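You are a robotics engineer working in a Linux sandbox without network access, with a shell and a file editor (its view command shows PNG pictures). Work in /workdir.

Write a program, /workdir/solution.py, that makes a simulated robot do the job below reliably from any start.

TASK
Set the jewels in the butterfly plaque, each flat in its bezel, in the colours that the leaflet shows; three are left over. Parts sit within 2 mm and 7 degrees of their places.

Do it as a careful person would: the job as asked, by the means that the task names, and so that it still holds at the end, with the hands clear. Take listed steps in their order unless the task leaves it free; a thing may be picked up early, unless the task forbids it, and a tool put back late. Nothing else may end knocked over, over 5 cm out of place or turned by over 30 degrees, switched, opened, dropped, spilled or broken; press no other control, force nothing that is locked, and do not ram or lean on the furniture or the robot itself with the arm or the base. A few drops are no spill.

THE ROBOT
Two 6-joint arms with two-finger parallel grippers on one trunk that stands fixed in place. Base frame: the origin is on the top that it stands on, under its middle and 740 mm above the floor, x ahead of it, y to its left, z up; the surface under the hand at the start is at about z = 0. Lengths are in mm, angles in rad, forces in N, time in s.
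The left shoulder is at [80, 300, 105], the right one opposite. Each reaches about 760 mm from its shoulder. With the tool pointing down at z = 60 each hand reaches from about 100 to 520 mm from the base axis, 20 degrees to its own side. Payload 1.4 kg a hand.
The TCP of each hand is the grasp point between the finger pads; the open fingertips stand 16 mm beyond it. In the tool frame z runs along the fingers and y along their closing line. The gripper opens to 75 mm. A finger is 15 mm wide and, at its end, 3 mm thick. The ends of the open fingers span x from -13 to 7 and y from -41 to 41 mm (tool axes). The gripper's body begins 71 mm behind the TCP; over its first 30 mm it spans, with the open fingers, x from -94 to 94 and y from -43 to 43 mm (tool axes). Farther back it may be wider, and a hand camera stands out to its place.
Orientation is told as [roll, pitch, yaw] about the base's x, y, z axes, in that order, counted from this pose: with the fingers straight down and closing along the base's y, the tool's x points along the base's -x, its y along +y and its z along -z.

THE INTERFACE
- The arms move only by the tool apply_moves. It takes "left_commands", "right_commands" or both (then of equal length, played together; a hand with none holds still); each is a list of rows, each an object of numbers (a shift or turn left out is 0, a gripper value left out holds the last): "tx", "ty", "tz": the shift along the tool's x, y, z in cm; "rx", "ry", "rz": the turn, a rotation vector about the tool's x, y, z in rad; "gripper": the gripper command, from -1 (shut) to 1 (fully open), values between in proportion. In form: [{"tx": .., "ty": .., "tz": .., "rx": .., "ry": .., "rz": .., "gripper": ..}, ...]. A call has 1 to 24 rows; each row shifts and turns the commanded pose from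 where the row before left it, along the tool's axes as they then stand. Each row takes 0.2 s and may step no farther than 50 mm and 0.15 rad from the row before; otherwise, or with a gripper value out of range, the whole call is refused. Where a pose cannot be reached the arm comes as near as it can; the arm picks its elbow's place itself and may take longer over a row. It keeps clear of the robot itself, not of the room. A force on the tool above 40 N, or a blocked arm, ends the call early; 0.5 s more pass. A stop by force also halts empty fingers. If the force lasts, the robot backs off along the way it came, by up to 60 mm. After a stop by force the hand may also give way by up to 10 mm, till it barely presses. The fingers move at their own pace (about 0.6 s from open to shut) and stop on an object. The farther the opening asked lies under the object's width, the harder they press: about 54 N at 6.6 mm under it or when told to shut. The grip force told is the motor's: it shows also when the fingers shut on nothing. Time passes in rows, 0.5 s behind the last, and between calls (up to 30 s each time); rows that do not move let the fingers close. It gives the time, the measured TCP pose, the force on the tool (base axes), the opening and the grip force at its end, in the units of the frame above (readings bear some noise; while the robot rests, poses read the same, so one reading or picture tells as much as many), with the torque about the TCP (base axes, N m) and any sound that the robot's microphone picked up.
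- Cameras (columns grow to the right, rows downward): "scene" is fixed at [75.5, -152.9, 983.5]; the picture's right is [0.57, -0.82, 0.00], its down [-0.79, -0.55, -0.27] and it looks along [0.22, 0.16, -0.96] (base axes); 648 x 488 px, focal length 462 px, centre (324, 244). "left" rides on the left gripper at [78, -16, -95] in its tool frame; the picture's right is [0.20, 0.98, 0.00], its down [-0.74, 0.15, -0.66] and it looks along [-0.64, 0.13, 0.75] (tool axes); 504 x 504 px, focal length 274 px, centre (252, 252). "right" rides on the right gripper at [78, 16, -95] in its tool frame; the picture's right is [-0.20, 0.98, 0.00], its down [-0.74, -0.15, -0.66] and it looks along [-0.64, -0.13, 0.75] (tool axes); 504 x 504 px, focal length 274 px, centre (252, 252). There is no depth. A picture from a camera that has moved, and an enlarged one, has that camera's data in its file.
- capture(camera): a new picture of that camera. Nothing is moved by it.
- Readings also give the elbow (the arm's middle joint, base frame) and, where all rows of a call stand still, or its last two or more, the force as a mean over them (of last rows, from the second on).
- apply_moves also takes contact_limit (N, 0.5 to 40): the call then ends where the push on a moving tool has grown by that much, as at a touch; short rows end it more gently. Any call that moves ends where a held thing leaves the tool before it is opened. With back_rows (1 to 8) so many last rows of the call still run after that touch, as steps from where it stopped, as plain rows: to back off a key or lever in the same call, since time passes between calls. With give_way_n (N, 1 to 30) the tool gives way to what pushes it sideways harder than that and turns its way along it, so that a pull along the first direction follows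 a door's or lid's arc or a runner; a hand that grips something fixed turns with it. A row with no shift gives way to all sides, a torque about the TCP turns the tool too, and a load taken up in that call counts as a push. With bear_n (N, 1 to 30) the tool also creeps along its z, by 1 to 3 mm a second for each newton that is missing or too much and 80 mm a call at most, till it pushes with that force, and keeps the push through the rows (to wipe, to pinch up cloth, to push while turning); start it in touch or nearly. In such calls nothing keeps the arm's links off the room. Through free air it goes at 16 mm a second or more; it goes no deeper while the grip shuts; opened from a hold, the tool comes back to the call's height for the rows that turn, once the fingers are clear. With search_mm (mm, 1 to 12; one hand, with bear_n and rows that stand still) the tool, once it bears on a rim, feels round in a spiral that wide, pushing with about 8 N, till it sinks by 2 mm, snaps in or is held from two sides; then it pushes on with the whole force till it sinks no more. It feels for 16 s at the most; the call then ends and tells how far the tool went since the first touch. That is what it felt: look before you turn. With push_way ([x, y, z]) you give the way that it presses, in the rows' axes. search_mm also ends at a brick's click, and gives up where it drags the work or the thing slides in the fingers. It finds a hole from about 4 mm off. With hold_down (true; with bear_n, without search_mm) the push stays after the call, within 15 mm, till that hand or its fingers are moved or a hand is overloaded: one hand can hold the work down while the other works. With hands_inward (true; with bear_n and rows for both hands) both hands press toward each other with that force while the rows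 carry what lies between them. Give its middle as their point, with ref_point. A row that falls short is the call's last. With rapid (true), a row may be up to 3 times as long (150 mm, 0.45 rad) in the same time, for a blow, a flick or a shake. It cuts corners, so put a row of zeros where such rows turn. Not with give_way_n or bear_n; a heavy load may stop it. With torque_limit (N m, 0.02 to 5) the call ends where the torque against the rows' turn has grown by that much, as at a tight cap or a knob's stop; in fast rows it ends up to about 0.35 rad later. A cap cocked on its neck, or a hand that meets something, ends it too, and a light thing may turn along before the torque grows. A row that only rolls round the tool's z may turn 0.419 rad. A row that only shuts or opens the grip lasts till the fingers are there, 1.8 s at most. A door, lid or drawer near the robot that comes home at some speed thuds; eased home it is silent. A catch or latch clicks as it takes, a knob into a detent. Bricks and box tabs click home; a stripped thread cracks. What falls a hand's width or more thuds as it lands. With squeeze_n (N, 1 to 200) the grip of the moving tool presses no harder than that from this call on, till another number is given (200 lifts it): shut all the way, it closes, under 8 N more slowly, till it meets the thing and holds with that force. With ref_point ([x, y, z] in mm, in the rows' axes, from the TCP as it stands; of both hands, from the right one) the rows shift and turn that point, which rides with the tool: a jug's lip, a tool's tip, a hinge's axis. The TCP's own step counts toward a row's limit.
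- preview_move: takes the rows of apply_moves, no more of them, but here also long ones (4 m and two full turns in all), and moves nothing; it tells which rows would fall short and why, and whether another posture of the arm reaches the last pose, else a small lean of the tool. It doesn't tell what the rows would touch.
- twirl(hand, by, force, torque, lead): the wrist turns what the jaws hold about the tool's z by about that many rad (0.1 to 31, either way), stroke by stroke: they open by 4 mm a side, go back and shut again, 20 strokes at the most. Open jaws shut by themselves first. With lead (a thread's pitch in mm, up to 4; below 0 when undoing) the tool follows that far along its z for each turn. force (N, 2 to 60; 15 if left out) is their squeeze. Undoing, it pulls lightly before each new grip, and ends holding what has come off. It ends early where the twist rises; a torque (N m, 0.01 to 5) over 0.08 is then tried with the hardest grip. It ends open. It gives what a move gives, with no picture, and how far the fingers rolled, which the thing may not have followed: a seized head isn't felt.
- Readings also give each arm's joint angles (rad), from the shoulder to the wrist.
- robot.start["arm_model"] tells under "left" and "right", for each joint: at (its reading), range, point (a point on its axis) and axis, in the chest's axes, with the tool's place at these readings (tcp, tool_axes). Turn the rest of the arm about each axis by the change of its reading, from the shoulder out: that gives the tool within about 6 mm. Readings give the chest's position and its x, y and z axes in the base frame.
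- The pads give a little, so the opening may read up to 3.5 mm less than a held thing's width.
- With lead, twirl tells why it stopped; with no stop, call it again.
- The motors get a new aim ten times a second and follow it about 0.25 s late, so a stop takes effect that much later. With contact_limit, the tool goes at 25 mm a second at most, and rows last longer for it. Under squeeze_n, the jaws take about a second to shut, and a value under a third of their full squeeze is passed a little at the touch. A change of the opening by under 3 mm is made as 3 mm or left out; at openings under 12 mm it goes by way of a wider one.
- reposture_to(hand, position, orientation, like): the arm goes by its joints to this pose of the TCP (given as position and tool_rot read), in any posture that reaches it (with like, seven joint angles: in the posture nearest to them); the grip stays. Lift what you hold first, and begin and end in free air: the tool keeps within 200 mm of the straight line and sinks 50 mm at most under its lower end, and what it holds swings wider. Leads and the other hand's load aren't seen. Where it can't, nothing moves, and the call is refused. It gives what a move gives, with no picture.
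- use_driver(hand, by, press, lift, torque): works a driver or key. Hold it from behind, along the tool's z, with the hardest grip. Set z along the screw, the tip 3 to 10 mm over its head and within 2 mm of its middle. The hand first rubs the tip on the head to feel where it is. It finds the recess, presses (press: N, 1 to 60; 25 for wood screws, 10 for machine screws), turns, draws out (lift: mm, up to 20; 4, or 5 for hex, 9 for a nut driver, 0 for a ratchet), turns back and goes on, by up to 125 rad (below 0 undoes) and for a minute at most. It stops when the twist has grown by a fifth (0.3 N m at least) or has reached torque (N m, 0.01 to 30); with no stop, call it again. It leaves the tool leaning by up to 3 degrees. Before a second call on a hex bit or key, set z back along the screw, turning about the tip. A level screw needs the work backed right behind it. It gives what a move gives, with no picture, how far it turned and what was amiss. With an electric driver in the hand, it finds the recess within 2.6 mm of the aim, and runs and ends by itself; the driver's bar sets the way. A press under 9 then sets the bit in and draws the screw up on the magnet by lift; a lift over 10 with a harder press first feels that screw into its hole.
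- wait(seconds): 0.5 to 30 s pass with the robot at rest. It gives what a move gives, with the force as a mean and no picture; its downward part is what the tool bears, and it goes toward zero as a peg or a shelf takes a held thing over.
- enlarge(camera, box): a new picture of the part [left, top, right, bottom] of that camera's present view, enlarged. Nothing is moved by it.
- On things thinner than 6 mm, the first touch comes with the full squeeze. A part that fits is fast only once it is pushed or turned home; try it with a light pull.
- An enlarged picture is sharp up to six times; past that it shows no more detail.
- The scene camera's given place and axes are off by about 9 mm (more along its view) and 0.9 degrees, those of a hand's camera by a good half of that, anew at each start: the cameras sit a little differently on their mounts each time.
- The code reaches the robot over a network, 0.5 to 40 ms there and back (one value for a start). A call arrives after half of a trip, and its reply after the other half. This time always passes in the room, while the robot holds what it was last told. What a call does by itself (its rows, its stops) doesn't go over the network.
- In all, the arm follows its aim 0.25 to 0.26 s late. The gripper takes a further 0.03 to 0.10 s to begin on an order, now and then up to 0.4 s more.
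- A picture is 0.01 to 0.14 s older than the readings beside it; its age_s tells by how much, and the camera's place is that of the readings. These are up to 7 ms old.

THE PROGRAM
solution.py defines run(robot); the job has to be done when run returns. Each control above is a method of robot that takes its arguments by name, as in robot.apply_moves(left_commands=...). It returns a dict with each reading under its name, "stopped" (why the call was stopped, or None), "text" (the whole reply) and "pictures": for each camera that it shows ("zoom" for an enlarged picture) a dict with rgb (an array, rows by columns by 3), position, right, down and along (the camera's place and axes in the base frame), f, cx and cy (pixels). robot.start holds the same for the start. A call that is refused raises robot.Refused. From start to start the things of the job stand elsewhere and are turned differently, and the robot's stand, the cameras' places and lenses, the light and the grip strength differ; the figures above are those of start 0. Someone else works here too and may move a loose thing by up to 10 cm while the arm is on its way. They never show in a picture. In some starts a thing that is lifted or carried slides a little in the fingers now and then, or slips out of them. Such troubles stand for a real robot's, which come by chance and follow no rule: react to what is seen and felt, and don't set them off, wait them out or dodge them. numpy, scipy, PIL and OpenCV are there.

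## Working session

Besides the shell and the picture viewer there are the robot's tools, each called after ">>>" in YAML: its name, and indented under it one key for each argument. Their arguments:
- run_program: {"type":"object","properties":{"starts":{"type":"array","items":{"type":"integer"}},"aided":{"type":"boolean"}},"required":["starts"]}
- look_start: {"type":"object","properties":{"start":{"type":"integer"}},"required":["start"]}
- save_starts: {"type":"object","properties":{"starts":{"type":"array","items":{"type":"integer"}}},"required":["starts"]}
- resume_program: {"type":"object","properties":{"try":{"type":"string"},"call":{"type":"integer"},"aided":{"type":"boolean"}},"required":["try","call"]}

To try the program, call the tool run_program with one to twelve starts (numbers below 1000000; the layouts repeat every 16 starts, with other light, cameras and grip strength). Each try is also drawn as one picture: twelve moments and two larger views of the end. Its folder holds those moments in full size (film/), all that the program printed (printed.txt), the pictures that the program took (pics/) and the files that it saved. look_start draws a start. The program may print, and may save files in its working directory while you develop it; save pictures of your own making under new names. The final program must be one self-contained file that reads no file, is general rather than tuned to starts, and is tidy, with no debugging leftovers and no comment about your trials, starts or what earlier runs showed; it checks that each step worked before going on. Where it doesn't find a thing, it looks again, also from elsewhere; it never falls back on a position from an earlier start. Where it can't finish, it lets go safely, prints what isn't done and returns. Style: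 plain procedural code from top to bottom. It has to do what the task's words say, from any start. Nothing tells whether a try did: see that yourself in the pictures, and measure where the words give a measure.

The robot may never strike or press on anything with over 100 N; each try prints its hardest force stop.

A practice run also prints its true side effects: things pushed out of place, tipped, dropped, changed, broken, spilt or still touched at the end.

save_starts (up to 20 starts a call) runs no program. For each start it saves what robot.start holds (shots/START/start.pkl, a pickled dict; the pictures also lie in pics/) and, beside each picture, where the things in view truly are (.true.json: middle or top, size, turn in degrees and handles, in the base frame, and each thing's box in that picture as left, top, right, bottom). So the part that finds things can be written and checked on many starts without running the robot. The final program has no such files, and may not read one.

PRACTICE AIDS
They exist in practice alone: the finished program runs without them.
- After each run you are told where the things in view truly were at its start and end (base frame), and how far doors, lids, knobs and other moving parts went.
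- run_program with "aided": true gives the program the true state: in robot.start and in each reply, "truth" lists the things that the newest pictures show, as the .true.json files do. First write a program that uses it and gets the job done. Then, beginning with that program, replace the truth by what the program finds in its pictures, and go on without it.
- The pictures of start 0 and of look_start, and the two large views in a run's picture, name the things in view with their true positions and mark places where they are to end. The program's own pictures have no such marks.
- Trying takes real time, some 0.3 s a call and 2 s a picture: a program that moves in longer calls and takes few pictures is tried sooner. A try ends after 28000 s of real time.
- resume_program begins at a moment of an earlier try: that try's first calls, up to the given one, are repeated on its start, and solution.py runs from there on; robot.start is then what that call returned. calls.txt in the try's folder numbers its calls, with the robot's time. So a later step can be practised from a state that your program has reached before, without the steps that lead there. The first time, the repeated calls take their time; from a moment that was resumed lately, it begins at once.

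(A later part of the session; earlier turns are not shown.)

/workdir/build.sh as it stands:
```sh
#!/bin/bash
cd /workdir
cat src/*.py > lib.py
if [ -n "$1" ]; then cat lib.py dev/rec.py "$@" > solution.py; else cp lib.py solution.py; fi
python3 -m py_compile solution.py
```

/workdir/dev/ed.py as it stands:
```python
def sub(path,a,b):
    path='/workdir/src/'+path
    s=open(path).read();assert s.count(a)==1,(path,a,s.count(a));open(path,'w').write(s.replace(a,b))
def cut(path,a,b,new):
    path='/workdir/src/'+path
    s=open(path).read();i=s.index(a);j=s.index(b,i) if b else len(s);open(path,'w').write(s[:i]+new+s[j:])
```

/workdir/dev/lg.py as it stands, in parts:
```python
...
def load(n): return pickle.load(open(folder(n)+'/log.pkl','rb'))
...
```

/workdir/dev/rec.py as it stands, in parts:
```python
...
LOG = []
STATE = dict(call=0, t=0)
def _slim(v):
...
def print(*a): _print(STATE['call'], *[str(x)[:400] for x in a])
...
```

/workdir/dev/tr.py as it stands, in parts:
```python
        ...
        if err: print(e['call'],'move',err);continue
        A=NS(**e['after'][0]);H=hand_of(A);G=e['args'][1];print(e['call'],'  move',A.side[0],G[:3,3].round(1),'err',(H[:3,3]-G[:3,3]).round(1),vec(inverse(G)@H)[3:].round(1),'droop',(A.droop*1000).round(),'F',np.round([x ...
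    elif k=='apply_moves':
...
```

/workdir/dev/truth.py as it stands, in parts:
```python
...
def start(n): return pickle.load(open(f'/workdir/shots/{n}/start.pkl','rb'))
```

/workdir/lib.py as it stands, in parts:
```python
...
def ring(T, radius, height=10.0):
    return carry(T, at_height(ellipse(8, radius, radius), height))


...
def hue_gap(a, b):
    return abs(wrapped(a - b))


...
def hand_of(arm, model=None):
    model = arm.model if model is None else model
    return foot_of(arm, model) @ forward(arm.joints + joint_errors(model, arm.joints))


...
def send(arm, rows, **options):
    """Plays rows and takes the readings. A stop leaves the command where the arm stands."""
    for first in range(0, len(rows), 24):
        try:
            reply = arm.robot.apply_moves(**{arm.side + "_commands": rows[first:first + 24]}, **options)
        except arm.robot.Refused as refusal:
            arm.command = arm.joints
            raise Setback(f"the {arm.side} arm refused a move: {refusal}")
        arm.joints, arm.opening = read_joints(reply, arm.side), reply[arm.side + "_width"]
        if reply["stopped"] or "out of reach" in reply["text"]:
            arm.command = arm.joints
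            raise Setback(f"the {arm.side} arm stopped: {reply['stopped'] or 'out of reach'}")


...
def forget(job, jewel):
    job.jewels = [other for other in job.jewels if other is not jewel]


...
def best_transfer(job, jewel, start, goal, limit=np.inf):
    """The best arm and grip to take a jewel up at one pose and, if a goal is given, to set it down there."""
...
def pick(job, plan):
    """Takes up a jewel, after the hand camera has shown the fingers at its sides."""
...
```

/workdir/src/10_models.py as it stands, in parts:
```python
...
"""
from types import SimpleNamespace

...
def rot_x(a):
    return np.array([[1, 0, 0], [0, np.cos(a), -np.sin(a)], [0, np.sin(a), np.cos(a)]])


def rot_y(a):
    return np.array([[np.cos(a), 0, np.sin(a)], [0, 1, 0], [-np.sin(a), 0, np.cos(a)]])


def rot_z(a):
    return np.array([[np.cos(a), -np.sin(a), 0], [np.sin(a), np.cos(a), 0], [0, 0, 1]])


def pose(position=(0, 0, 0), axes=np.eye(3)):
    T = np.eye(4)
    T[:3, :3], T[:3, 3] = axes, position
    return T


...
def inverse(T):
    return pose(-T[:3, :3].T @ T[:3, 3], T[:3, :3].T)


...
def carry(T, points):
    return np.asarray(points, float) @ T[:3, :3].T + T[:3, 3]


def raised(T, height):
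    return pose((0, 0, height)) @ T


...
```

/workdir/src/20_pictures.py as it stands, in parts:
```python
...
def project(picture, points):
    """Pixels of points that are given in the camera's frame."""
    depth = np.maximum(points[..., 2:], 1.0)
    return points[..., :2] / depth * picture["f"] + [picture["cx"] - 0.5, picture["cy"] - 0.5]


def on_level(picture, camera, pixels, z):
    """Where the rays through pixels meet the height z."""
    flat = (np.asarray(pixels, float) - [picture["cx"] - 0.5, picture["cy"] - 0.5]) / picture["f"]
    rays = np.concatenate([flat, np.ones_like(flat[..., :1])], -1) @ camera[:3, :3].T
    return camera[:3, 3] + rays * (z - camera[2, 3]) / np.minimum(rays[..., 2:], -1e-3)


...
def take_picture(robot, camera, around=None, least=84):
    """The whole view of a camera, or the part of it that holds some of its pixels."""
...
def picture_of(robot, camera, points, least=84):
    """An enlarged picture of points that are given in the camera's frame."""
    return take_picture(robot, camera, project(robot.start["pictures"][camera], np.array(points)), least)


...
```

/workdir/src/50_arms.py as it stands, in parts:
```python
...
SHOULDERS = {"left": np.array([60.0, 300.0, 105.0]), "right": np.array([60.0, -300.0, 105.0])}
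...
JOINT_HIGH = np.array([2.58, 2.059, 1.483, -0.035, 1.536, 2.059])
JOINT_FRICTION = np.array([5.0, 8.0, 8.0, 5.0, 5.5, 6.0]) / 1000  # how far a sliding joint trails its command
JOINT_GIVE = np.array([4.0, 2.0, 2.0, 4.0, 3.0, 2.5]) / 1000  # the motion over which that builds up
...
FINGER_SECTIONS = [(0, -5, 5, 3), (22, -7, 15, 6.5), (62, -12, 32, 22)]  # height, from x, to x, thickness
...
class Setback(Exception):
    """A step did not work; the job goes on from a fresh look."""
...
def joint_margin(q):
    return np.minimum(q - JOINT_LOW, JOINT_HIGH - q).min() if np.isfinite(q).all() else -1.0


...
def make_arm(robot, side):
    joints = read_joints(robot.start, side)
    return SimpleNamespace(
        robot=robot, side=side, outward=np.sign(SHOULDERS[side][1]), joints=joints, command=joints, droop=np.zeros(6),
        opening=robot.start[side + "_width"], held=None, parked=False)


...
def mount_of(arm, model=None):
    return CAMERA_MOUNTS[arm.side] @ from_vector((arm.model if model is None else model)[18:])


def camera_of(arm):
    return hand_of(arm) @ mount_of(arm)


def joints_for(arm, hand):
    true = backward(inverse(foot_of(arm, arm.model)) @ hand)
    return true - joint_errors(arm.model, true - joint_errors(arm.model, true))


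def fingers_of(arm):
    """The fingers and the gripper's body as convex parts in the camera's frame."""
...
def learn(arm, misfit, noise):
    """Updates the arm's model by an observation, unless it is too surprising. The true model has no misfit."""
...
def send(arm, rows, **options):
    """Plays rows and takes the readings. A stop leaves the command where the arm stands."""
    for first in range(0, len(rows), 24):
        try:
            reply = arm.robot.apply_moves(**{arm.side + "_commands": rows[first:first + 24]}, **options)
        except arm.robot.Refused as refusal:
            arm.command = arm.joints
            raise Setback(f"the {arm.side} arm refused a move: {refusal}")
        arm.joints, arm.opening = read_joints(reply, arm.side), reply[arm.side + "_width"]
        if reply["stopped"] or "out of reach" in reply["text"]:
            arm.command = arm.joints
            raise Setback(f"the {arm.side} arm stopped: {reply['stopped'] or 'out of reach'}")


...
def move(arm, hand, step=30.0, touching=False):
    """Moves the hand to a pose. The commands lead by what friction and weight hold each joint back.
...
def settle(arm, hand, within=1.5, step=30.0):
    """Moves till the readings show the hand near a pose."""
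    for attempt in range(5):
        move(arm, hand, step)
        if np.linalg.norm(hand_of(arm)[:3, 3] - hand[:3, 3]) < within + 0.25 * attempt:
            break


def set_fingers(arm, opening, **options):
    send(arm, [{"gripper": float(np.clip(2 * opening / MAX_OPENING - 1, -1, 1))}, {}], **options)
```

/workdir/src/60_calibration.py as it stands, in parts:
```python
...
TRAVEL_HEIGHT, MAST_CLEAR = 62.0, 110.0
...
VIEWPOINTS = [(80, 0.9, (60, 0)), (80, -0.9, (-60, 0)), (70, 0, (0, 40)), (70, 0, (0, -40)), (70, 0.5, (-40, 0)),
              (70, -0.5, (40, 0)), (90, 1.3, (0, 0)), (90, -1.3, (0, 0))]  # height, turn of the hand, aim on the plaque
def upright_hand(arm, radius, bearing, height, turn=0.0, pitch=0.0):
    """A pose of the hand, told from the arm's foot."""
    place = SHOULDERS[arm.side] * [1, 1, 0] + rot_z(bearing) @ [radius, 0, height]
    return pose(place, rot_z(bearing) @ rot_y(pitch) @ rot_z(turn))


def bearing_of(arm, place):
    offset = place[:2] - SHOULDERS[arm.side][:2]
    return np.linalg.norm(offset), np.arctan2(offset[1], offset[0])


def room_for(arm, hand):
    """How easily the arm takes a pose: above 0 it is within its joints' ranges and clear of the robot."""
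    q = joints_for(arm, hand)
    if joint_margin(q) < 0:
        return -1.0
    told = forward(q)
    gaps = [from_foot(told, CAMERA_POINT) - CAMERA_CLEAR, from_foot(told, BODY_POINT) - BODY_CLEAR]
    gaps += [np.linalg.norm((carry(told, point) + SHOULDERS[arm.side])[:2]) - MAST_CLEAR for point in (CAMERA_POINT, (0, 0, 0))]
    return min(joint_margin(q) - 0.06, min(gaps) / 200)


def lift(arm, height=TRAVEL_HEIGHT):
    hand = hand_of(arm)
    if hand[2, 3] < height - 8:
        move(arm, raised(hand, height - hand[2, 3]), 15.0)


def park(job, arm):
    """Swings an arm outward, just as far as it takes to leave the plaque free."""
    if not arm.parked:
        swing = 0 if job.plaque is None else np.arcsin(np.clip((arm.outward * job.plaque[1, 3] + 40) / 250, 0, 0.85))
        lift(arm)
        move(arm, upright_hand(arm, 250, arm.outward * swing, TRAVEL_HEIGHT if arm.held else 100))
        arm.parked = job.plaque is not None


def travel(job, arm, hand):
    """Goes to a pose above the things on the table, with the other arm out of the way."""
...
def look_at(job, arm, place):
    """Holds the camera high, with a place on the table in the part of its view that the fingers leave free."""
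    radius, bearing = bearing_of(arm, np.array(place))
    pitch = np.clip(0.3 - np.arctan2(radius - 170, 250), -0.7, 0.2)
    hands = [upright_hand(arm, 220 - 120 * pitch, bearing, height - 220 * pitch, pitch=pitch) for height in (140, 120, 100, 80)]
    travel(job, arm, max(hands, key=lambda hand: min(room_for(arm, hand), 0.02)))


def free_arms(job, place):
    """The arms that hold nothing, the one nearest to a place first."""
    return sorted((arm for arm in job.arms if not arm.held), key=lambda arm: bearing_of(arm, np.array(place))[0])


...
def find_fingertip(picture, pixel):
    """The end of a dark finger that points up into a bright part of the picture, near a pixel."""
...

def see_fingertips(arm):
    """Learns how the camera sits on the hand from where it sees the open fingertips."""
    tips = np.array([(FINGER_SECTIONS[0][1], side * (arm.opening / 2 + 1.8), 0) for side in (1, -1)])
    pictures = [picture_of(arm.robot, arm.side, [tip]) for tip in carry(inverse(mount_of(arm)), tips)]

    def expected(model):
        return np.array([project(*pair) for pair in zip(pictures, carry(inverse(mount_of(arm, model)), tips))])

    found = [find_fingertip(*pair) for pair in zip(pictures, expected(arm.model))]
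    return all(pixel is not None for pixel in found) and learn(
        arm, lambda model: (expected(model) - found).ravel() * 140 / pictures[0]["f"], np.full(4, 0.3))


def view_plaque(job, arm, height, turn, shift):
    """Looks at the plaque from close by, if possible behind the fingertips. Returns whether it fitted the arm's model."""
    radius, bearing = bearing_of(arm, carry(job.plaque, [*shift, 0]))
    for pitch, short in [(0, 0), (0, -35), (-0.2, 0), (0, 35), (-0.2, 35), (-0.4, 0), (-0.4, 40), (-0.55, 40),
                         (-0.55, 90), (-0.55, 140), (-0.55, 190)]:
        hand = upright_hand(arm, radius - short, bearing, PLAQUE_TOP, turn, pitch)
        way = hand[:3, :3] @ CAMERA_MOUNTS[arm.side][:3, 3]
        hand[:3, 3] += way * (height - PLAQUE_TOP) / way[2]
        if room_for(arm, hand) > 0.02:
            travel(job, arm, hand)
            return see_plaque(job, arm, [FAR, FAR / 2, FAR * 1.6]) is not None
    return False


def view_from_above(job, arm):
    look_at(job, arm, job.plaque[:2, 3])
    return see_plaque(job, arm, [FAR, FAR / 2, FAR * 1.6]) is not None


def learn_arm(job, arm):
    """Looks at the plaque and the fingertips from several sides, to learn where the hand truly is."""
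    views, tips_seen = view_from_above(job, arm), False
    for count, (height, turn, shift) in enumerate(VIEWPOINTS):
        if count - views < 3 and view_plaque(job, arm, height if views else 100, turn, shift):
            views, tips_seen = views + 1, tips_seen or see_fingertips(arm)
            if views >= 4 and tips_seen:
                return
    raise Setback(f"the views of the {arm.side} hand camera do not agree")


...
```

View /workdir/tmp/a.png

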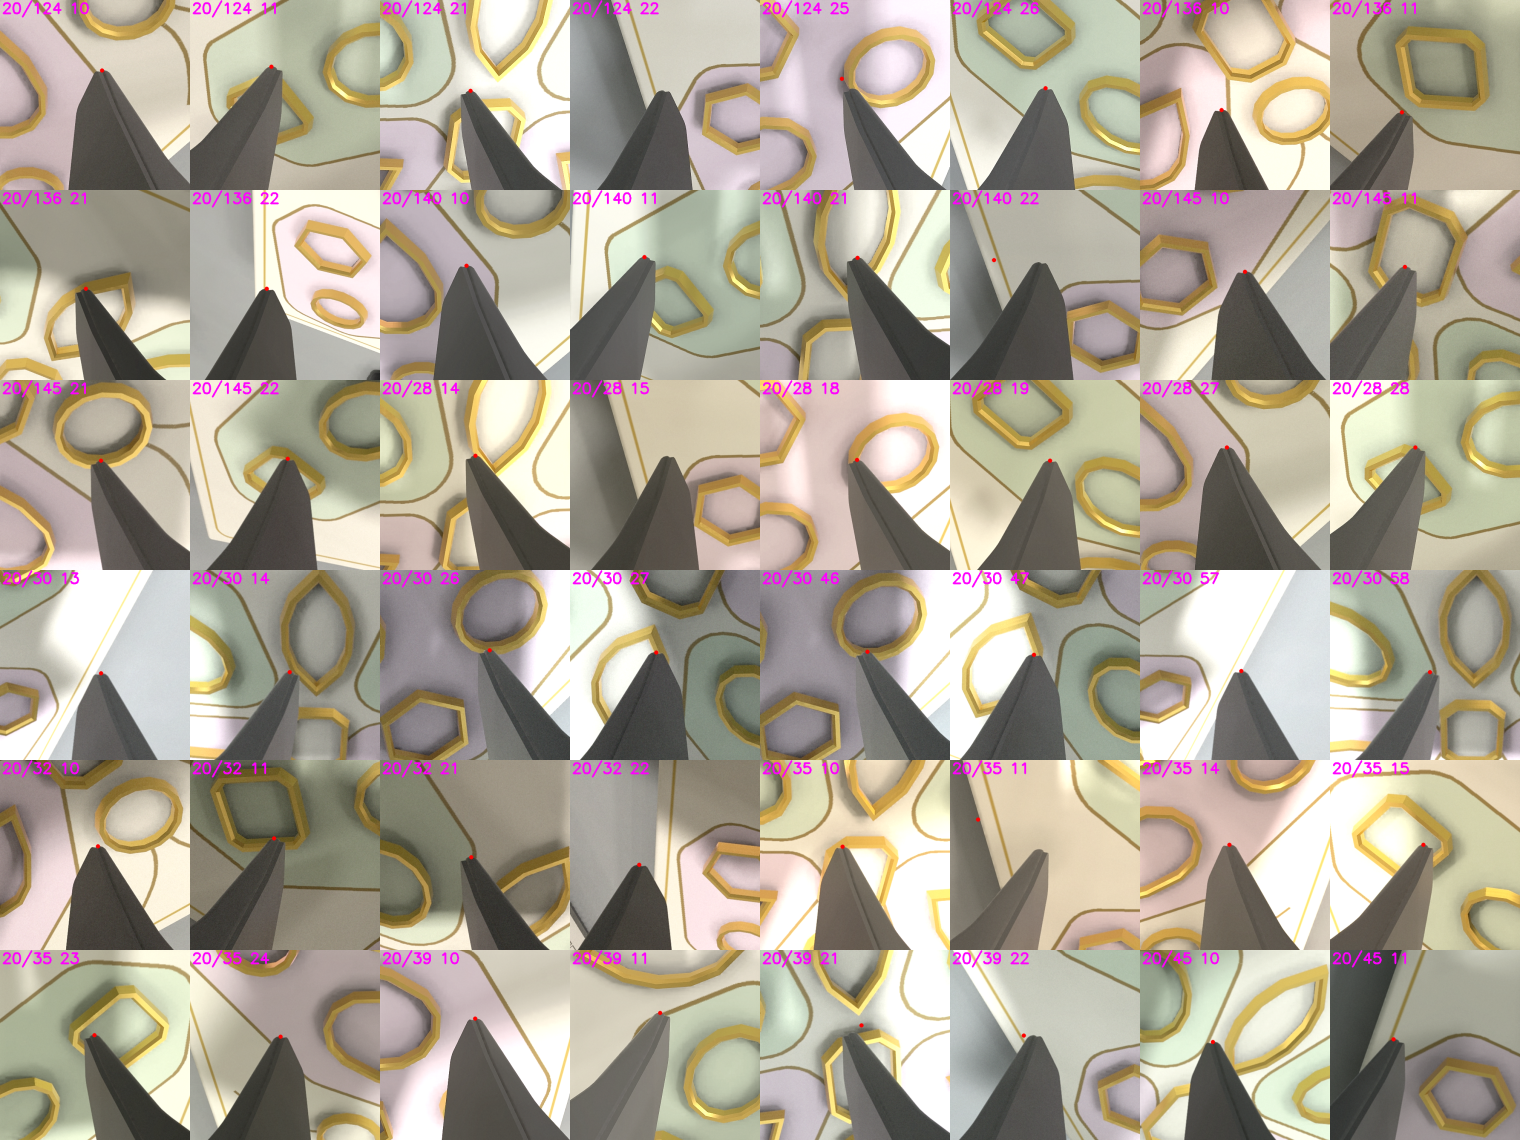

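```bash
cd /workdir/dev; cat > q1.py <<'E'
from lg import *
NS=SimpleNamespace
for f in sorted(glob.glob('/workdir/runs/020_*')+glob.glob('/workdir/runs/012_*')):
    n=f.split('/')[-1].replace('_start','/');L=load(n);R={e['call']:e['r'] for e in L if e['kind']=='apply_moves'};F=[];D=[];dD=[];E=[];FT=[]
    for e in L:
        if e['kind']=='move' and 'error' not in e:
            A=NS(**e['after'][0]);B=NS(**e['args'][0]);f_=R[e['end']][A.side+'_wrist_force']
            if np.array_equal(A.droop,B.droop): FT.append(f_[2]);continue
            F.append(f_[2]);D.append(abs(A.droop).max()*1000)
            if e['args'][1][2,3]<45: E.append(hand_of(A)[2,3]-e['args'][1][2,3])
    if E: print(n,'Fz',np.percentile(F,[0,1,50,99,100]).round(1),'droop',np.percentile(D,[50,99,100]).round(),'zerr low',np.percentile(E,[0,1,99,100]).round(1),'touch',np.percentile(FT or [0],[50,100]).round(1))
    load.cache_clear()
E
python q1.py
```

```text
012/21 Fz [-1.9 -1.6 -0.2  1.3  1.5] droop [ 4. 20. 22.] zerr low [-3.1 -3.   2.8  3.1] touch [2.6 4.9]
012/22 Fz [-1.6 -1.5 -0.1  1.3  1.6] droop [ 5. 17. 22.] zerr low [-4.  -3.   3.1  3.2] touch [3.1 5.6]
012/23 Fz [-2.1 -1.5 -0.1  1.2  1.6] droop [ 4. 16. 23.] zerr low [-3.8 -3.6  2.8  3.2] touch [2.7 3.9]
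012/24 Fz [-1.8 -1.5 -0.1  1.4  1.8] droop [ 5. 27. 47.] zerr low [-2.3 -2.3  2.6  4.9] touch [3.7 5.4]
012/25 Fz [-2.  -1.6 -0.2  1.5  1.7] droop [  4.  28. 108.] zerr low [-5.1 -3.8  6.8  7. ] touch [2.4 5.4]
012/26 Fz [-2.  -1.5  0.   1.3  2.1] droop [ 3. 18. 23.] zerr low [-7.5 -5.4  3.5  5. ] touch [2.9 7.3]
012/27 Fz [-1.9 -1.6 -0.1  1.1  1.8] droop [ 5. 18. 19.] zerr low [-3.5 -2.9  3.7  3.8] touch [1.8 4.3]
012/29 Fz [-2.  -1.5 -0.1  1.5  2.1] droop [ 6. 17. 27.] zerr low [-9.4 -5.7  4.2  4.5] touch [2.8 4. ]
012/30 Fz [-1.8 -1.5 -0.1  1.3  1.7] droop [ 6. 32. 41.] zerr low [-4.2 -3.5  3.5  3.7] touch [2.7 7.6]
012/31 Fz [-1.8 -1.6  0.   1.2  1.6] droop [ 7. 20. 26.] zerr low [-5.8 -3.3  3.   3.2] touch [2.8 5. ]
012/32 Fz [-1.7 -1.5 -0.1  1.3  1.8] droop [ 4. 22. 63.] zerr low [-3.6 -2.6  2.6  4.2] touch [4.3 6.1]
020/124 Fz [-2.4 -1.6 -0.1  1.4  1.9] droop [ 7. 42. 78.] zerr low [-5.4 -5.   4.9  5.4] touch [3.2 5.8]
020/136 Fz [-1.6 -1.4 -0.1  1.4  1.4] droop [ 6. 28. 46.] zerr low [-7.1 -6.6  4.4  6.9] touch [3.5 5.3]Traceback (most recent call last):
  File "/workdir/dev/q1.py", line 7, in <module>
    A=NS(**e['after'][0]);B=NS(**e['args'][0]);f_=R[e['end']][A.side+'_wrist_force']
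           ~^^^^^^^^^
KeyError: 'after'
```

```bash
cd /workdir/dev; cat ed.py; cat > p1.py <<'E'
from ed import *
cut('60_calibration.py','def see_fingertips(arm):','def view_plaque','''def see_fingertips(arm, sightings):
    """Adds where the camera shows each open fingertip. Once two views agree on both, it learns how the camera sits."""
    tips = np.array([(FINGER_SECTIONS[0][1], side * (arm.opening / 2 + 1.8), 0) for side in (1, -1)])
    for tip, rays in zip(carry(inverse(mount_of(arm)), tips), sightings):
        picture = picture_of(arm.robot, arm.side, [tip])
        pixel = find_fingertip(picture, project(picture, tip))
        if pixel is not None:
            rays.append(ray_of(picture, pixel))
    agreed = [[(a + b) / 2 for a, b in combinations(rays, 2) if np.linalg.norm(a - b) < 0.003] for rays in sightings]

    def misfit(model):
        seen = carry(inverse(mount_of(arm, model)), tips)
        return (seen / seen[:, 2:] - [np.median(rays, 0) for rays in agreed])[:, :2].ravel() * 140

    return all(agreed) and learn(arm, misfit, np.full(4, 0.3))


''')
sub('60_calibration.py','''    views, tips_seen = view_from_above(job, arm), False
    for count, (height, turn, shift) in enumerate(VIEWPOINTS):
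        if count - views < 3 and view_plaque(job, arm, height if views else 100, turn, shift):
            views, tips_seen = views + 1, tips_seen or see_fingertips(arm)
''','''    views, tips_seen, sightings = view_from_above(job, arm), False, ([], [])
    for count, (height, turn, shift) in enumerate(VIEWPOINTS):
        if count - views < 3 and view_plaque(job, arm, height if views else 100, turn, shift):
            views += 1
            tips_seen = tips_seen or see_fingertips(arm, sightings)
''')
sub('10_models.py','from types import SimpleNamespace','from itertools import combinations\nfrom types import SimpleNamespace')
sub('20_pictures.py','''def on_level(picture, camera, pixels, z):
    """Where the rays through pixels meet the height z."""
    flat = (np.asarray(pixels, float) - [picture["cx"] - 0.5, picture["cy"] - 0.5]) / picture["f"]
    rays = np.concatenate([flat, np.ones_like(flat[..., :1])], -1) @ camera[:3, :3].T
''','''def ray_of(picture, pixels):
    flat = (np.asarray(pixels, float) - [picture["cx"] - 0.5, picture["cy"] - 0.5]) / picture["f"]
    return np.concatenate([flat, np.ones_like(flat[..., :1])], -1)


def on_level(picture, camera, pixels, z):
    """Where the rays through pixels meet the height z."""
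    rays = ray_of(picture, pixels) @ camera[:3, :3].T
''')
cut('60_calibration.py','def lift(arm','def park','''def lift(arm):
    """Raises the hand straight up, or by the shoulder alone where the arm is too far stretched for that."""
    hand = hand_of(arm)
    rise = TRAVEL_HEIGHT - hand[2, 3]
    if rise > 8:
        goal = raised(hand, rise)
        if joint_margin(joints_for(arm, goal)) < 0.03:
            radius, bearing = bearing_of(arm, hand[:3, 3])
            shoulder = pose(SHOULDERS[arm.side], rot_z(bearing))
            goal = shoulder @ pose(axes=rot_y(-rise / radius)) @ inverse(shoulder) @ hand
        move(arm, goal, 15.0)


''')
sub('60_calibration.py','return min(joint_margin(q) - 0.06, min(gaps) / 200)','return min(joint_margin(q) - 0.06, q[2] - ELBOW_STRETCHED, min(gaps) / 200)')
sub('50_arms.py','JOINT_FRICTION =','ELBOW_STRETCHED = -1.0  # beyond this, a few millimetres more are out of reach\nJOINT_FRICTION =')
sub('50_arms.py','opening=robot.start[side + "_width"], held=None','opening=robot.start[side + "_width"], force=0.0, held=None')
sub('50_arms.py','''reply[arm.side + "_width"]
        if reply''','''reply[arm.side + "_width"]
        arm.force = np.linalg.norm(reply[arm.side + "_wrist_force"])
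        if reply''')
sub('50_arms.py','''    """Moves till the readings show the hand near a pose."""
    for attempt in range(5):
        move(arm, hand, step)
        if np.linalg.norm(hand_of(arm)[:3, 3] - hand[:3, 3]) < within + 0.25 * attempt:
            break
''','''    """Moves till the readings show the hand near a pose. It does not push on where something is in the way."""
    droop = arm.droop
    for attempt in range(5):
        move(arm, hand, step)
        if np.linalg.norm(hand_of(arm)[:3, 3] - hand[:3, 3]) < within + 0.25 * attempt:
            break
        if attempt > 0 and arm.force > 7:
            arm.droop = droop
            raise Setback(f"something is in the {arm.side} hand's way")
''')
E
python p1.py; cat > x4.py <<'E'


def _job(robot):
    job = SimpleNamespace(robot=robot, arms=[make_arm(robot, side) for side in SHOULDERS], plaque=None, calibrated=False,
                          hues=None, jewels=[], vacated=[], last_missed=(300, 0), tried=[])
    for _ in range(3):
        if not job.calibrated: attempt(job, calibrate)
    attempt(job, read_leaflet); attempt(job, survey_trays)
    return job
def _drop(job, jewel, rng, where):
    plan = best_transfer(job, jewel, jewel.pose, None)
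    if plan.arm is None: return None
    pick(job, plan); arm = plan.arm
    for _ in range(200):
        p = carry(job.plaque, [rng.uniform(-95, 95), rng.uniform(-65, 65), 0]) if where else jewel.pose[:3, 3] + [rng.uniform(-15, 15), -arm.outward * rng.uniform(0, 60), 0]
        r, b = bearing_of(arm, p)
        hand = upright_hand(arm, r, b, rng.uniform(62, 85), rng.uniform(-1, 1), rng.uniform(-0.6, 0.5)) @ pose(axes=rot_x(rng.choice([-1, 1]) * rng.uniform(0.2, 0.8)))
        if room_for(arm, hand) > 0.03 and carry(hand, [(x, y, 87) for x in (-94, 94) for y in (-62, 62)])[:, 2].min() > 50: break
    else:
        hand = raised(hand_of(arm), 40); p = hand[:3, 3]
    travel(job, arm, hand); set_fingers(arm, 75); arm.held = None; forget(job, jewel); job.last_missed = p[:2]
    move(arm, raised(hand_of(arm), 20))
    return arm, p
def _run(robot):
    job = _job(robot); rng = np.random.default_rng(int(abs(job.plaque[0, 3]) * 1000))
    jewels = [job.jewels[i] for i in rng.permutation(len(job.jewels))]; hues = []
    for k, jewel in enumerate(jewels):
        if len(hues) >= 8 or any(hue_gap(h, jewel.hue) < 0.2 for h in hues): continue
        hues.append(jewel.hue)
        got = attempt(job, _drop, jewel, rng, len(hues) % 2)
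        if not got: continue
        arm, p = got
        def look(job, arm):
            look_at(job, arm, p[:2]); camera = camera_of(arm); wide = take_picture(robot, arm.side)
            things = [t for t in LOG[-1]["r"]["truth"] if jewel.shape.name in t["name"]]
            near = min(things, key=lambda t: np.linalg.norm(np.array(t["centre"])[:2] - p[:2]))
            c = np.array(near["centre"], float); b = near["box"]
            zoom = take_picture(robot, arm.side, [(b[0] - 28, b[1] - 28), (b[2] + 28, b[3] + 28)])
            LOG.append(dict(kind="drop", call=STATE["call"], wide=_slim(wide), zoom=_slim(zoom), camera=camera, shape=jewel.shape.name, hue=jewel.hue, truth=near, p=p, plaque=job.plaque, arm=_slim(arm), fingers=fingers_of(arm), jewels=_slim(job.jewels)))
            return near
        for a in free_arms(job, p): near = attempt(job, look, a)
        print(near and near["name"], near and near["centre"], "moved", near and round(np.linalg.norm(np.array(near["centre"])[:2] - p[:2])))
E
cd ..; ./build.sh dev/x4.py; python - <<'E'
import json,glob
f=glob.glob('/workdir/shots/0/pics/*left.true.json')[0];print(json.load(open(f))['things'][0])
E
```

```text
def sub(path,a,b):
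    path='/workdir/src/'+path
    s=open(path).read();assert s.count(a)==1,(path,a,s.count(a));open(path,'w').write(s.replace(a,b))
def cut(path,a,b,new):
    path='/workdir/src/'+path
    s=open(path).read();i=s.index(a);j=s.index(b,i) if b else len(s);open(path,'w').write(s[:i]+new+s[j:])
{'name': 'butterfly plaque', 'centre': [329.0, 122.0, 12.0], 'size': [270.0, 200.0, 24.0], 'yaw': -17.0, 'tilt': 0, 'foot_top_z': [0.0, 24.0], 'box': [0, 0, 163, 234]}
```

```bash
cd /workdir; grep -rn "truth\"\]\|truth'\]" dev/*.py tmp/*.py 2>/dev/null | cut -c1-200 | head -5; cat > dev/x5.py <<'E'


def _run(robot):
    r = robot.capture(camera="left"); t = r["truth"]; print(type(t), str(t)[:380])
E
./build.sh dev/x5.py
```

```text
dev/x4.py:35:            things = [t for t in LOG[-1]["r"]["truth"] if jewel.shape.name in t["name"]]
```

>>> run_program:
  starts: [0]
  aided: true

```text
start 0: the program ran to its end; ended at 0 s after 1 calls; force stops 0; side effects: none; picture: runs/021_start0/film.png
truly, at the start (base frame, mm): butterfly plaque middle [329.0, 122.0, 12.0], turned -17.0 degrees; yellow round jewel middle [328.0, 346.0, 12.0], turned -22.0 degrees; red oblong jewel middle [195.0, -167.0, 12.0], turned 6.0 degrees; blue marquise jewel middle [267.0, -229.0, 12.0], turned 17.0 degrees; purple teardrop jewel middle [203.0, -235.0, 12.0], turned -10.0 degrees; pink round jewel middle [263.0, 360.0, 12.0], turned -38.0 degrees; teal hexagon jewel middle [261.0, -161.0, 12.0], turned 26.0 degrees; green oval jewel middle [342.0, 413.0, 12.0], turned 0.0 degrees; orange square jewel middle [278.0, 427.0, 12.0], turned -12.0 degrees; purple teardrop jewel middle [394.0, -148.0, 12.0], turned 28.0 degrees; teal hexagon jewel middle [399.0, -216.0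, 12.0], turned 39.0 degrees; green oval jewel middle [392.0, 332.0, 12.0], turned -33.0 degrees; orange square jewel middle [327.0, -155.0, 12.0], turned 9.0 degrees; green teardrop jewel middle [335.0, -222.0, 12.0], turned 12.0 degrees; blue round jewel middle [407.0, 398.0, 12.0], turned -14.0 degrees; jewel tray middle [303.0, 386.0, 5.0], turned -102.0 degrees
truly, at the end (base frame, mm): butterfly plaque middle [329.0, 122.0, 12.0], turned -17.0 degrees; yellow round jewel middle [328.0, 346.0, 12.0], turned -22.0 degrees; red oblong jewel middle [195.0, -167.0, 12.0], turned 6.0 degrees; blue marquise jewel middle [267.0, -229.0, 12.0], turned 17.0 degrees; purple teardrop jewel middle [203.0, -235.0, 12.0], turned -10.0 degrees; pink round jewel middle [263.0, 360.0, 12.0], turned -38.0 degrees; teal hexagon jewel middle [261.0, -161.0, 12.0], turned 26.0 degrees; green oval jewel middle [342.0, 413.0, 12.0], turned 0.0 degrees; orange square jewel middle [278.0, 427.0, 12.0], turned -12.0 degrees; purple teardrop jewel middle [394.0, -148.0, 12.0], turned 28.0 degrees; teal hexagon jewel middle [399.0, -216.0, 12.0], turned 39.0 degrees; green oval jewel middle [392.0, 332.0, 12.0], turned -33.0 degrees; orange square jewel middle [327.0, -155.0, 12.0], turned 9.0 degrees; green teardrop jewel middle [335.0, -222.0, 12.0], turned 12.0 degrees; blue round jewel middle [407.0, 398.0, 12.0], turned -14.0 degrees; jewel tray middle [303.0, 386.0, 5.0], turned -102.0 degrees
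1 <class 'list'> [{'name': 'butterfly plaque', 'centre': [329.0, 122.0, 12.0], 'size': [270.0, 200.0, 24.0], 'yaw': -17.0, 'tilt': 0, 'foot_top_z': [0.0, 24.0]}, {'name': 'yellow round jewel', 'centre': [328.0, 346.0, 12.0], 'size': [21.0, 21.0, 16.0], 'yaw': -22.0, 'tilt': 0, 'foot_top_z': [4.0, 20.0]}, {'name': 'red oblong jewel', 'centre': [195.0, -167.0, 12.0], 'size': [27.0, 18.0, 16.0], '
1 calls 1 robot time 0 real 1 cpu 0
```

```bash
cd /workdir; python - <<'E'
s=open('dev/x4.py').read()
s=s.replace('''b = near["box"]
            zoom = take_picture(robot, arm.side, [(b[0] - 28, b[1] - 28), (b[2] + 28, b[3] + 28)])''','''zoom = picture_of(robot, arm.side, carry(inverse(camera), ring(pose(c), 45, 0)))''')
s=s.replace('''near and near["centre"], "moved"''','''near and near["centre"], near and near["tilt"], "moved"''')
open('dev/x4.py','w').write(s)
E
./build.sh dev/x4.py
```

```text
(no output)
```

>>> run_program:
  starts: [140,39,45,2,5,9]
  aided: true

```text
start 140: the program ran to its end; ended at 321 s after 254 calls; force stops 0; side effects: none; picture: runs/022_start140/film.png
truly, at the start (base frame, mm): butterfly plaque middle [291.0, -73.0, 12.0], turned -11.0 degrees; yellow round jewel middle [372.0, 177.0, 12.0], turned -11.0 degrees; red oblong jewel middle [346.0, -336.0, 12.0], turned 3.0 degrees; blue marquise jewel middle [414.0, -401.0, 12.0], turned 14.0 degrees; purple teardrop jewel middle [350.0, -404.0, 12.0], turned -13.0 degrees; pink round jewel middle [306.0, 179.0, 12.0], turned -27.0 degrees; teal hexagon jewel middle [412.0, -333.0, 12.0], turned 22.0 degrees; green oval jewel middle [374.0, 245.0, 12.0], turned 10.0 degrees; orange square jewel middle [308.0, 247.0, 12.0], turned -1.0 degrees; purple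 teardrop jewel middle [545.0, -328.0, 12.0], turned 24.0 degrees; pink round jewel middle [242.0, 249.0, 12.0], turned 2.0 degrees; teal hexagon jewel middle [546.0, -396.0, 12.0], turned 36.0 degrees; green oval jewel middle [438.0, 175.0, 12.0], turned -22.0 degrees; orange square jewel middle [478.0, -331.0, 12.0], turned 6.0 degrees; blue round jewel middle [440.0, 243.0, 12.0], turned -3.0 degrees; jewel tray middle [446.0, -366.0, 5.0], turned -88.0 degrees
truly, at the end (base frame, mm): butterfly plaque middle [291.0, -73.0, 12.0], turned -11.0 degrees; yellow round jewel middle [377.0, 163.0, 15.0], turned -13.0 degrees; red oblong jewel middle [214.0, -147.0, 28.0], turned 14.0 degrees; blue marquise jewel middle [414.0, -401.0, 12.0], turned 14.0 degrees; purple teardrop jewel middle [350.0, -404.0, 12.0], turned -13.0 degrees; pink round jewel middle [306.0, 179.0, 12.0], turned -27.0 degrees; teal hexagon jewel middle [412.0, -333.0, 12.0], turned 22.0 degrees; green oval jewel middle [444.0, 116.0, 12.0], turned -177.0 degrees; orange square jewel middle [308.0, 247.0, 12.0], turned -1.0 degrees; purple teardrop jewel middle [578.0, -317.0, 14.0], turned -104.0 degrees; pink round jewel middle [242.0, 249.0, 12.0], turned 2.0 degrees; teal hexagon jewel middle [363.0, -209.0, 11.0], turned 84.0 degrees; green oval jewel middle [438.0, 175.0, 12.0], turned -23.0 degrees; orange square jewel middle [239.0, -34.0, 29.0], turned 88.0 degrees; jewel tray middle [340.0, 212.0, 5.0], turned -92.0 degrees; blue round jewel middle [464.0, 279.0, 13.0], turned -26.0 degrees
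93 green oval jewel [444.0, 116.0, 12.0] 30 moved 183
114 green oval jewel [438.0, 175.0, 12.0] 0 moved 205
138 orange square jewel [239.0, -34.0, 29.0] 139 moved 14
162 yellow round jewel [377.0, 163.0, 15.0] 90 moved 24
183 red oblong jewel [214.0, -147.0, 28.0] 180 moved 33
206 purple teardrop jewel [578.0, -317.0, 14.0] 148 moved 34
228 teal hexagon jewel [363.0, -209.0, 11.0] 90 moved 122
254 yellow round jewel [377.0, 163.0, 15.0] 90 moved 54
254 calls 254 robot time 321.2 real 349 cpu 32

start 39: the program ran to its end; ended at 318 s after 263 calls; force stops 0; side effects: none; picture: runs/022_start39/film.png
truly, at the start (base frame, mm): butterfly plaque middle [224.0, -10.0, 12.0], turned 18.0 degrees; yellow round jewel middle [335.0, 297.0, 12.0], turned 20.0 degrees; red oblong jewel middle [184.0, -213.0, 12.0], turned 0.0 degrees; blue marquise jewel middle [249.0, -282.0, 12.0], turned 10.0 degrees; purple teardrop jewel middle [184.0, -281.0, 12.0], turned -17.0 degrees; pink round jewel middle [278.0, 265.0, 12.0], turned 4.0 degrees; teal hexagon jewel middle [250.0, -214.0, 12.0], turned 19.0 degrees; green oval jewel middle [302.0, 356.0, 12.0], turned 41.0 degrees; orange square jewel middle [244.0, 324.0, 12.0], turned 30.0 degrees; purple teardrop jewel middle [384.0, -216.0, 12.0], turned 21.0 degrees; pink round jewel middle [187.0, 292.0, 12.0], turned 33.0 degrees; teal hexagon jewel middle [381.0, -285.0, 12.0], turned 32.0 degrees; green oval jewel middle [393.0, 329.0, 12.0], turned 8.0 degrees; orange square jewel middle [316.0, -216.0, 12.0], turned 3.0 degrees; green teardrop jewel middle [316.0, -283.0, 12.0], turned 5.0 degrees; blue round jewel middle [360.0, 388.0, 12.0], turned 28.0 degrees
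truly, at the end (base frame, mm): butterfly plaque middle [224.0, -10.0, 12.0], turned 18.0 degrees; yellow round jewel middle [183.0, 27.0, 28.0], turned -67.0 degrees; red oblong jewel middle [158.0, 41.0, 28.0], turned 113.0 degrees; blue marquise jewel middle [263.0, -240.0, 12.0], turned 38.0 degrees; purple teardrop jewel middle [184.0, -281.0, 12.0], turned -17.0 degrees; pink round jewel middle [278.0, 265.0, 12.0], turned 4.0 degrees; teal hexagon jewel middle [249.0, -195.0, 12.0], turned -72.0 degrees; green oval jewel middle [302.0, 356.0, 12.0], turned 41.0 degrees; orange square jewel middle [251.0, 283.0, 12.0], turned 121.0 degrees; purple teardrop jewel middle [388.0, -205.0, 12.0], turned 33.0 degrees; pink round jewel middle [228.0, 22.0, 30.0], turned 141.0 degrees; teal hexagon jewel middle [381.0, -285.0, 12.0], turned 32.0 degrees; green oval jewel middle [283.0, -58.0, 28.0], turned 17.0 degrees; orange square jewel middle [316.0, -216.0, 12.0], turned 3.0 degrees; jewel tray middle [290.0, 310.0, 5.0], turned -61.0 degrees; blue round jewel middle [360.0, 388.0, 12.0], turned 28.0 degrees
106 green oval jewel [283.0, -58.0, 28.0] 0 moved 15
130 blue marquise jewel [263.0, -240.0, 12.0] 0 moved 2
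153 red oblong jewel [164.0, 37.0, 28.0] 0 moved 19
175 purple teardrop jewel [388.0, -205.0, 12.0] 0 moved 4
196 yellow round jewel [183.0, 27.0, 28.0] 180 moved 26
220 teal hexagon jewel [249.0, -195.0, 12.0] 0 moved 8
241 pink round jewel [228.0, 22.0, 30.0] 141 moved 69
263 orange square jewel [251.0, 283.0, 12.0] 0 moved 4
263 calls 263 robot time 318.4 real 356 cpu 29

start 45: the program ran to its end; ended at 346 s after 258 calls; force stops 0; side effects: none; picture: runs/022_start45/film.png
truly, at the start (base frame, mm): butterfly plaque middle [352.0, 217.0, 12.0], turned -86.0 degrees; yellow round jewel middle [333.0, 442.0, 12.0], turned -19.0 degrees; red oblong jewel middle [135.0, -74.0, 12.0], turned 20.0 degrees; blue marquise jewel middle [220.0, -116.0, 12.0], turned 31.0 degrees; purple teardrop jewel middle [159.0, -138.0, 12.0], turned 4.0 degrees; pink round jewel middle [268.0, 453.0, 12.0], turned -35.0 degrees; teal hexagon jewel middle [197.0, -52.0, 12.0], turned 40.0 degrees; green oval jewel middle [344.0, 509.0, 12.0], turned 3.0 degrees; orange square jewel middle [279.0, 520.0, 12.0], turned -9.0 degrees; purple teardrop jewel middle [323.0, -7.0, 12.0], turned 42.0 degrees; pink round jewel middle [214.0, 530.0, 12.0], turned -6.0 degrees; teal hexagon jewel middle [344.0, -73.0, 12.0], turned 53.0 degrees; green oval jewel middle [398.0, 431.0, 12.0], turned -30.0 degrees; orange square jewel middle [259.0, -30.0, 12.0], turned 23.0 degrees; pink oval jewel middle [203.0, 463.0, 12.0], turned -20.0 degrees; jewel tray middle [306.0, 481.0, 5.0], turned -99.0 degrees
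truly, at the end (base frame, mm): butterfly plaque middle [352.0, 217.0, 12.0], turned -86.0 degrees; yellow round jewel middle [283.0, 258.0, 28.0], turned -27.0 degrees; red oblong jewel middle [157.0, -122.0, 12.0], turned 48.0 degrees; blue marquise jewel middle [276.0, 224.0, 28.0], turned 60.0 degrees; purple teardrop jewel middle [280.0, 149.0, 31.0], turned -17.0 degrees; pink round jewel middle [268.0, 453.0, 12.0], turned -35.0 degrees; teal hexagon jewel middle [197.0, -52.0, 12.0], turned 40.0 degrees; green oval jewel middle [344.0, 509.0, 12.0], turned 3.0 degrees; orange square jewel middle [279.0, 520.0, 12.0], turned -9.0 degrees; purple teardrop jewel middle [323.0, -7.0, 12.0], turned 42.0 degrees; pink round jewel middle [281.0, 482.0, 14.0], turned -121.0 degrees; teal hexagon jewel middle [275.0, -54.0, 12.0], turned 50.0 degrees; green oval jewel middle [398.0, 431.0, 12.0], turned -30.0 degrees; orange square jewel middle [248.0, 6.0, 15.0], turned 22.0 degrees; jewel tray middle [240.0, -73.0, 5.0], turned -71.0 degrees; green teardrop jewel middle [320.0, 213.0, 32.0], turned -84.0 degrees
92 purple teardrop jewel [280.0, 149.0, 31.0] 8 moved 23
114 orange square jewel [248.0, 6.0, 15.0] 22 moved 4
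136 blue marquise jewel [298.0, 213.0, 32.0] 124 moved 23
163 Setback: the jewel is not where it was
187 purple teardrop jewel [280.0, 149.0, 31.0] 8 moved 59
211 pink round jewel [268.0, 453.0, 12.0] 0 moved 58
233 yellow round jewel [283.0, 258.0, 28.0] 0 moved 6
258 red oblong jewel [157.0, -122.0, 12.0] 0 moved 22
258 calls 258 robot time 345.6 real 389 cpu 43

start 2: the program ran to its end; ended at 338 s after 273 calls; force stops 0; side effects: none; picture: runs/022_start2/film.png
truly, at the start (base frame, mm): butterfly plaque middle [225.0, 43.0, 12.0], turned -179.0 degrees; yellow round jewel middle [391.0, 267.0, 12.0], turned 0.0 degrees; red oblong jewel middle [208.0, -151.0, 12.0], turned -7.0 degrees; blue marquise jewel middle [264.0, -228.0, 12.0], turned 3.0 degrees; purple teardrop jewel middle [200.0, -219.0, 12.0], turned -24.0 degrees; pink round jewel middle [326.0, 256.0, 12.0], turned -16.0 degrees; teal hexagon jewel middle [273.0, -161.0, 12.0], turned 12.0 degrees; green oval jewel middle [380.0, 334.0, 12.0], turned 21.0 degrees; orange square jewel middle [314.0, 323.0, 12.0], turned 10.0 degrees; purple teardrop jewel middle [406.0, -179.0, 12.0], turned 14.0 degrees; pink round jewel middle [249.0, 312.0, 12.0], turned 13.0 degrees; teal hexagon jewel middle [394.0, -246.0, 12.0], turned 26.0 degrees; green oval jewel middle [456.0, 278.0, 12.0], turned -11.0 degrees; orange square jewel middle [339.0, -170.0, 12.0], turned -4.0 degrees; jewel tray middle [353.0, 295.0, 5.0], turned -80.0 degrees; blue round jewel middle [445.0, 345.0, 12.0], turned 8.0 degrees
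truly, at the end (base frame, mm): butterfly plaque middle [225.0, 43.0, 12.0], turned -179.0 degrees; yellow round jewel middle [406.0, 241.0, 12.0], turned -21.0 degrees; red oblong jewel middle [220.0, -125.0, 12.0], turned 59.0 degrees; blue marquise jewel middle [264.0, -228.0, 12.0], turned 3.0 degrees; purple teardrop jewel middle [200.0, -219.0, 12.0], turned -24.0 degrees; green oval jewel middle [380.0, 334.0, 12.0], turned 21.0 degrees; orange square jewel middle [314.0, 323.0, 12.0], turned 10.0 degrees; purple teardrop jewel middle [421.0, -160.0, 12.0], turned -8.0 degrees; teal hexagon jewel middle [394.0, -246.0, 12.0], turned 26.0 degrees; orange square jewel middle [249.0, -9.0, 28.0], turned 83.0 degrees; green teardrop jewel middle [331.0, -237.0, 12.0], turned -2.0 degrees; jewel tray middle [301.0, -199.0, 5.0], turned -98.0 degrees; blue round jewel middle [193.0, -6.0, 30.0], turned -108.0 degrees; jewel tray middle [353.0, 295.0, 5.0], turned -80.0 degrees; leaflet middle [627.0, 9.0, 133.0], turned -89.0 degrees
24 Setback: the plaque is nowhere to be seen
118 green oval jewel [246.0, 61.0, 30.0] 142 moved 18
140 pink oval jewel [271.0, 231.0, 12.0] 0 moved 8
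162 teal hexagon jewel [314.0, 84.0, 28.0] 180 moved 8
186 yellow round jewel [406.0, 241.0, 12.0] 0 moved 7
209 orange square jewel [249.0, -9.0, 28.0] 0 moved 37
231 red oblong jewel [220.0, -125.0, 12.0] 0 moved 1
252 pink round jewel [326.0, 256.0, 12.0] 0 moved 293
273 purple teardrop jewel [421.0, -160.0, 12.0] 0 moved 16
273 calls 273 robot time 338.0 real 376 cpu 44

start 5: the program ran to its end; ended at 229 s after 183 calls; force stops 0; side effects: none; picture: runs/022_start5/film.png
truly, at the start (base frame, mm): butterfly plaque middle [255.0, -28.0, 12.0], turned 2.0 degrees; yellow round jewel middle [345.0, 221.0, 12.0], turned 8.0 degrees; red oblong jewel middle [193.0, -229.0, 12.0], turned -2.0 degrees; blue marquise jewel middle [255.0, -300.0, 12.0], turned 8.0 degrees; purple teardrop jewel middle [191.0, -297.0, 12.0], turned -19.0 degrees; pink round jewel middle [282.0, 202.0, 12.0], turned -8.0 degrees; teal hexagon jewel middle [259.0, -233.0, 12.0], turned 17.0 degrees; green oval jewel middle [325.0, 286.0, 12.0], turned 29.0 degrees; orange square jewel middle [262.0, 267.0, 12.0], turned 18.0 degrees; purple teardrop jewel middle [392.0, -239.0, 12.0], turned 19.0 degrees; pink round jewel middle [199.0, 247.0, 12.0], turned 21.0 degrees; teal hexagon jewel middle [387.0, -308.0, 12.0], turned 31.0 degrees; green oval jewel middle [408.0, 240.0, 12.0], turned -4.0 degrees; orange square jewel middle [325.0, -236.0, 12.0], turned 1.0 degrees; blue round jewel middle [388.0, 305.0, 12.0], turned 16.0 degrees; green teardrop jewel middle [323.0, -304.0, 12.0], turned 3.0 degrees
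truly, at the end (base frame, mm): 
97 yellow round jewel [176.0, -93.0, 28.0] 180 moved 17
119 green oval jewel [325.0, 286.0, 12.0] 0 moved 162
141 green oval jewel [259.0, -18.0, 30.0] 159 moved 31
163 teal hexagon jewel [278.0, -198.0, 15.0] 15 moved 16
Traceback (most recent call last):
  File "solution.py", line 1484, in run
    _run(_Robot(robot))
    ~~~~^^^^^^^^^^^^^^^
  File "solution.py", line 1528, in _run
    for a in free_arms(job, p): near = attempt(job, look, a)
                                       ~~~~~~~^^^^^^^^^^^^^^
  File "solution.py", line 1381, in attempt
    return step(job, *arguments)
  File "solution.py", line 1524, in look
    near = min(things, key=lambda t: np.linalg.norm(np.array(t["centre"])[:2] - p[:2]))
ValueError: min() iterable argument is empty
183 on.py", line 1528, in _run
    for a in free_arms(job, p): near = attempt(job, look, a)
                                       ~~~~~~~^^^^^^^^^^^^^^
  File "solution.py", line 1381, in attempt
    return step(job, *arguments)
  File "solution.py", line 1524, in look
    near = min(things, key=lambda t: np.linalg.norm(np.array(t["centre"])[:2] - p[:2]))
ValueError: min() iterable argument is empty

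183 calls 183 robot time 229.3 real 264 cpu 29

start 9: the program ran to its end; ended at 309 s after 253 calls; force stops 0; side effects: none; picture: runs/022_start9/film.png
truly, at the start (base frame, mm): butterfly plaque middle [324.0, -2.0, 12.0], turned -167.0 degrees; yellow round jewel middle [304.0, 221.0, 12.0], turned -25.0 degrees; red oblong jewel middle [195.0, -206.0, 12.0], turned -5.0 degrees; blue marquise jewel middle [253.0, -281.0, 12.0], turned 5.0 degrees; purple teardrop jewel middle [189.0, -274.0, 12.0], turned -22.0 degrees; pink round jewel middle [241.0, 240.0, 12.0], turned -42.0 degrees; teal hexagon jewel middle [260.0, -213.0, 12.0], turned 14.0 degrees; green oval jewel middle [323.0, 287.0, 12.0], turned -4.0 degrees; orange square jewel middle [260.0, 305.0, 12.0], turned -15.0 degrees; purple teardrop jewel middle [393.0, -226.0, 12.0], turned 16.0 degrees; pink round jewel middle [196.0, 324.0, 12.0], turned -13.0 degrees; teal hexagon jewel middle [385.0, -295.0, 12.0], turned 28.0 degrees; green oval jewel middle [367.0, 203.0, 12.0], turned -37.0 degrees; orange square jewel middle [326.0, -220.0, 12.0], turned -2.0 degrees; blue round jewel middle [386.0, 268.0, 12.0], turned -17.0 degrees; green teardrop jewel middle [321.0, -288.0, 12.0], turned 0.0 degrees
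truly, at the end (base frame, mm): butterfly plaque middle [324.0, -2.0, 12.0], turned -167.0 degrees; yellow round jewel middle [298.0, 201.0, 12.0], turned -82.0 degrees; red oblong jewel middle [185.0, -169.0, 16.0], turned 98.0 degrees; blue marquise jewel middle [304.0, -1.0, 30.0], turned 35.0 degrees; purple teardrop jewel middle [189.0, -274.0, 12.0], turned -22.0 degrees; pink round jewel middle [338.0, 21.0, 28.0], turned -149.0 degrees; green oval jewel middle [323.0, 287.0, 12.0], turned -4.0 degrees; orange square jewel middle [260.0, 305.0, 12.0], turned -15.0 degrees; purple teardrop jewel middle [290.0, 29.0, 31.0], turned 51.0 degrees; pink round jewel middle [196.0, 324.0, 12.0], turned -13.0 degrees; teal hexagon jewel middle [385.0, -295.0, 12.0], turned 28.0 degrees; green oval jewel middle [253.0, -1.0, 28.0], turned -45.0 degrees; jewel tray middle [282.0, 263.0, 5.0], turned -106.0 degrees; blue round jewel middle [386.0, 268.0, 12.0], turned -17.0 degrees; pink oval jewel middle [177.0, 258.0, 12.0], turned -26.0 degrees; jewel tray middle [290.0, -250.0, 5.0], turned -96.0 degrees
90 pink round jewel [334.0, 15.0, 30.0] 142 moved 25
111 teal hexagon jewel [278.0, -202.0, 12.0] 0 moved 13
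133 green oval jewel [253.0, -1.0, 28.0] 0 moved 8
164 Setback: the jewel is not where it was
188 purple teardrop jewel [291.0, 28.0, 32.0] 11 moved 12
209 red oblong jewel [185.0, -169.0, 16.0] 93 moved 16
232 blue marquise jewel [304.0, -1.0, 30.0] 15 moved 12
253 yellow round jewel [298.0, 201.0, 12.0] 0 moved 10
253 calls 253 robot time 308.9 real 352 cpu 39
```

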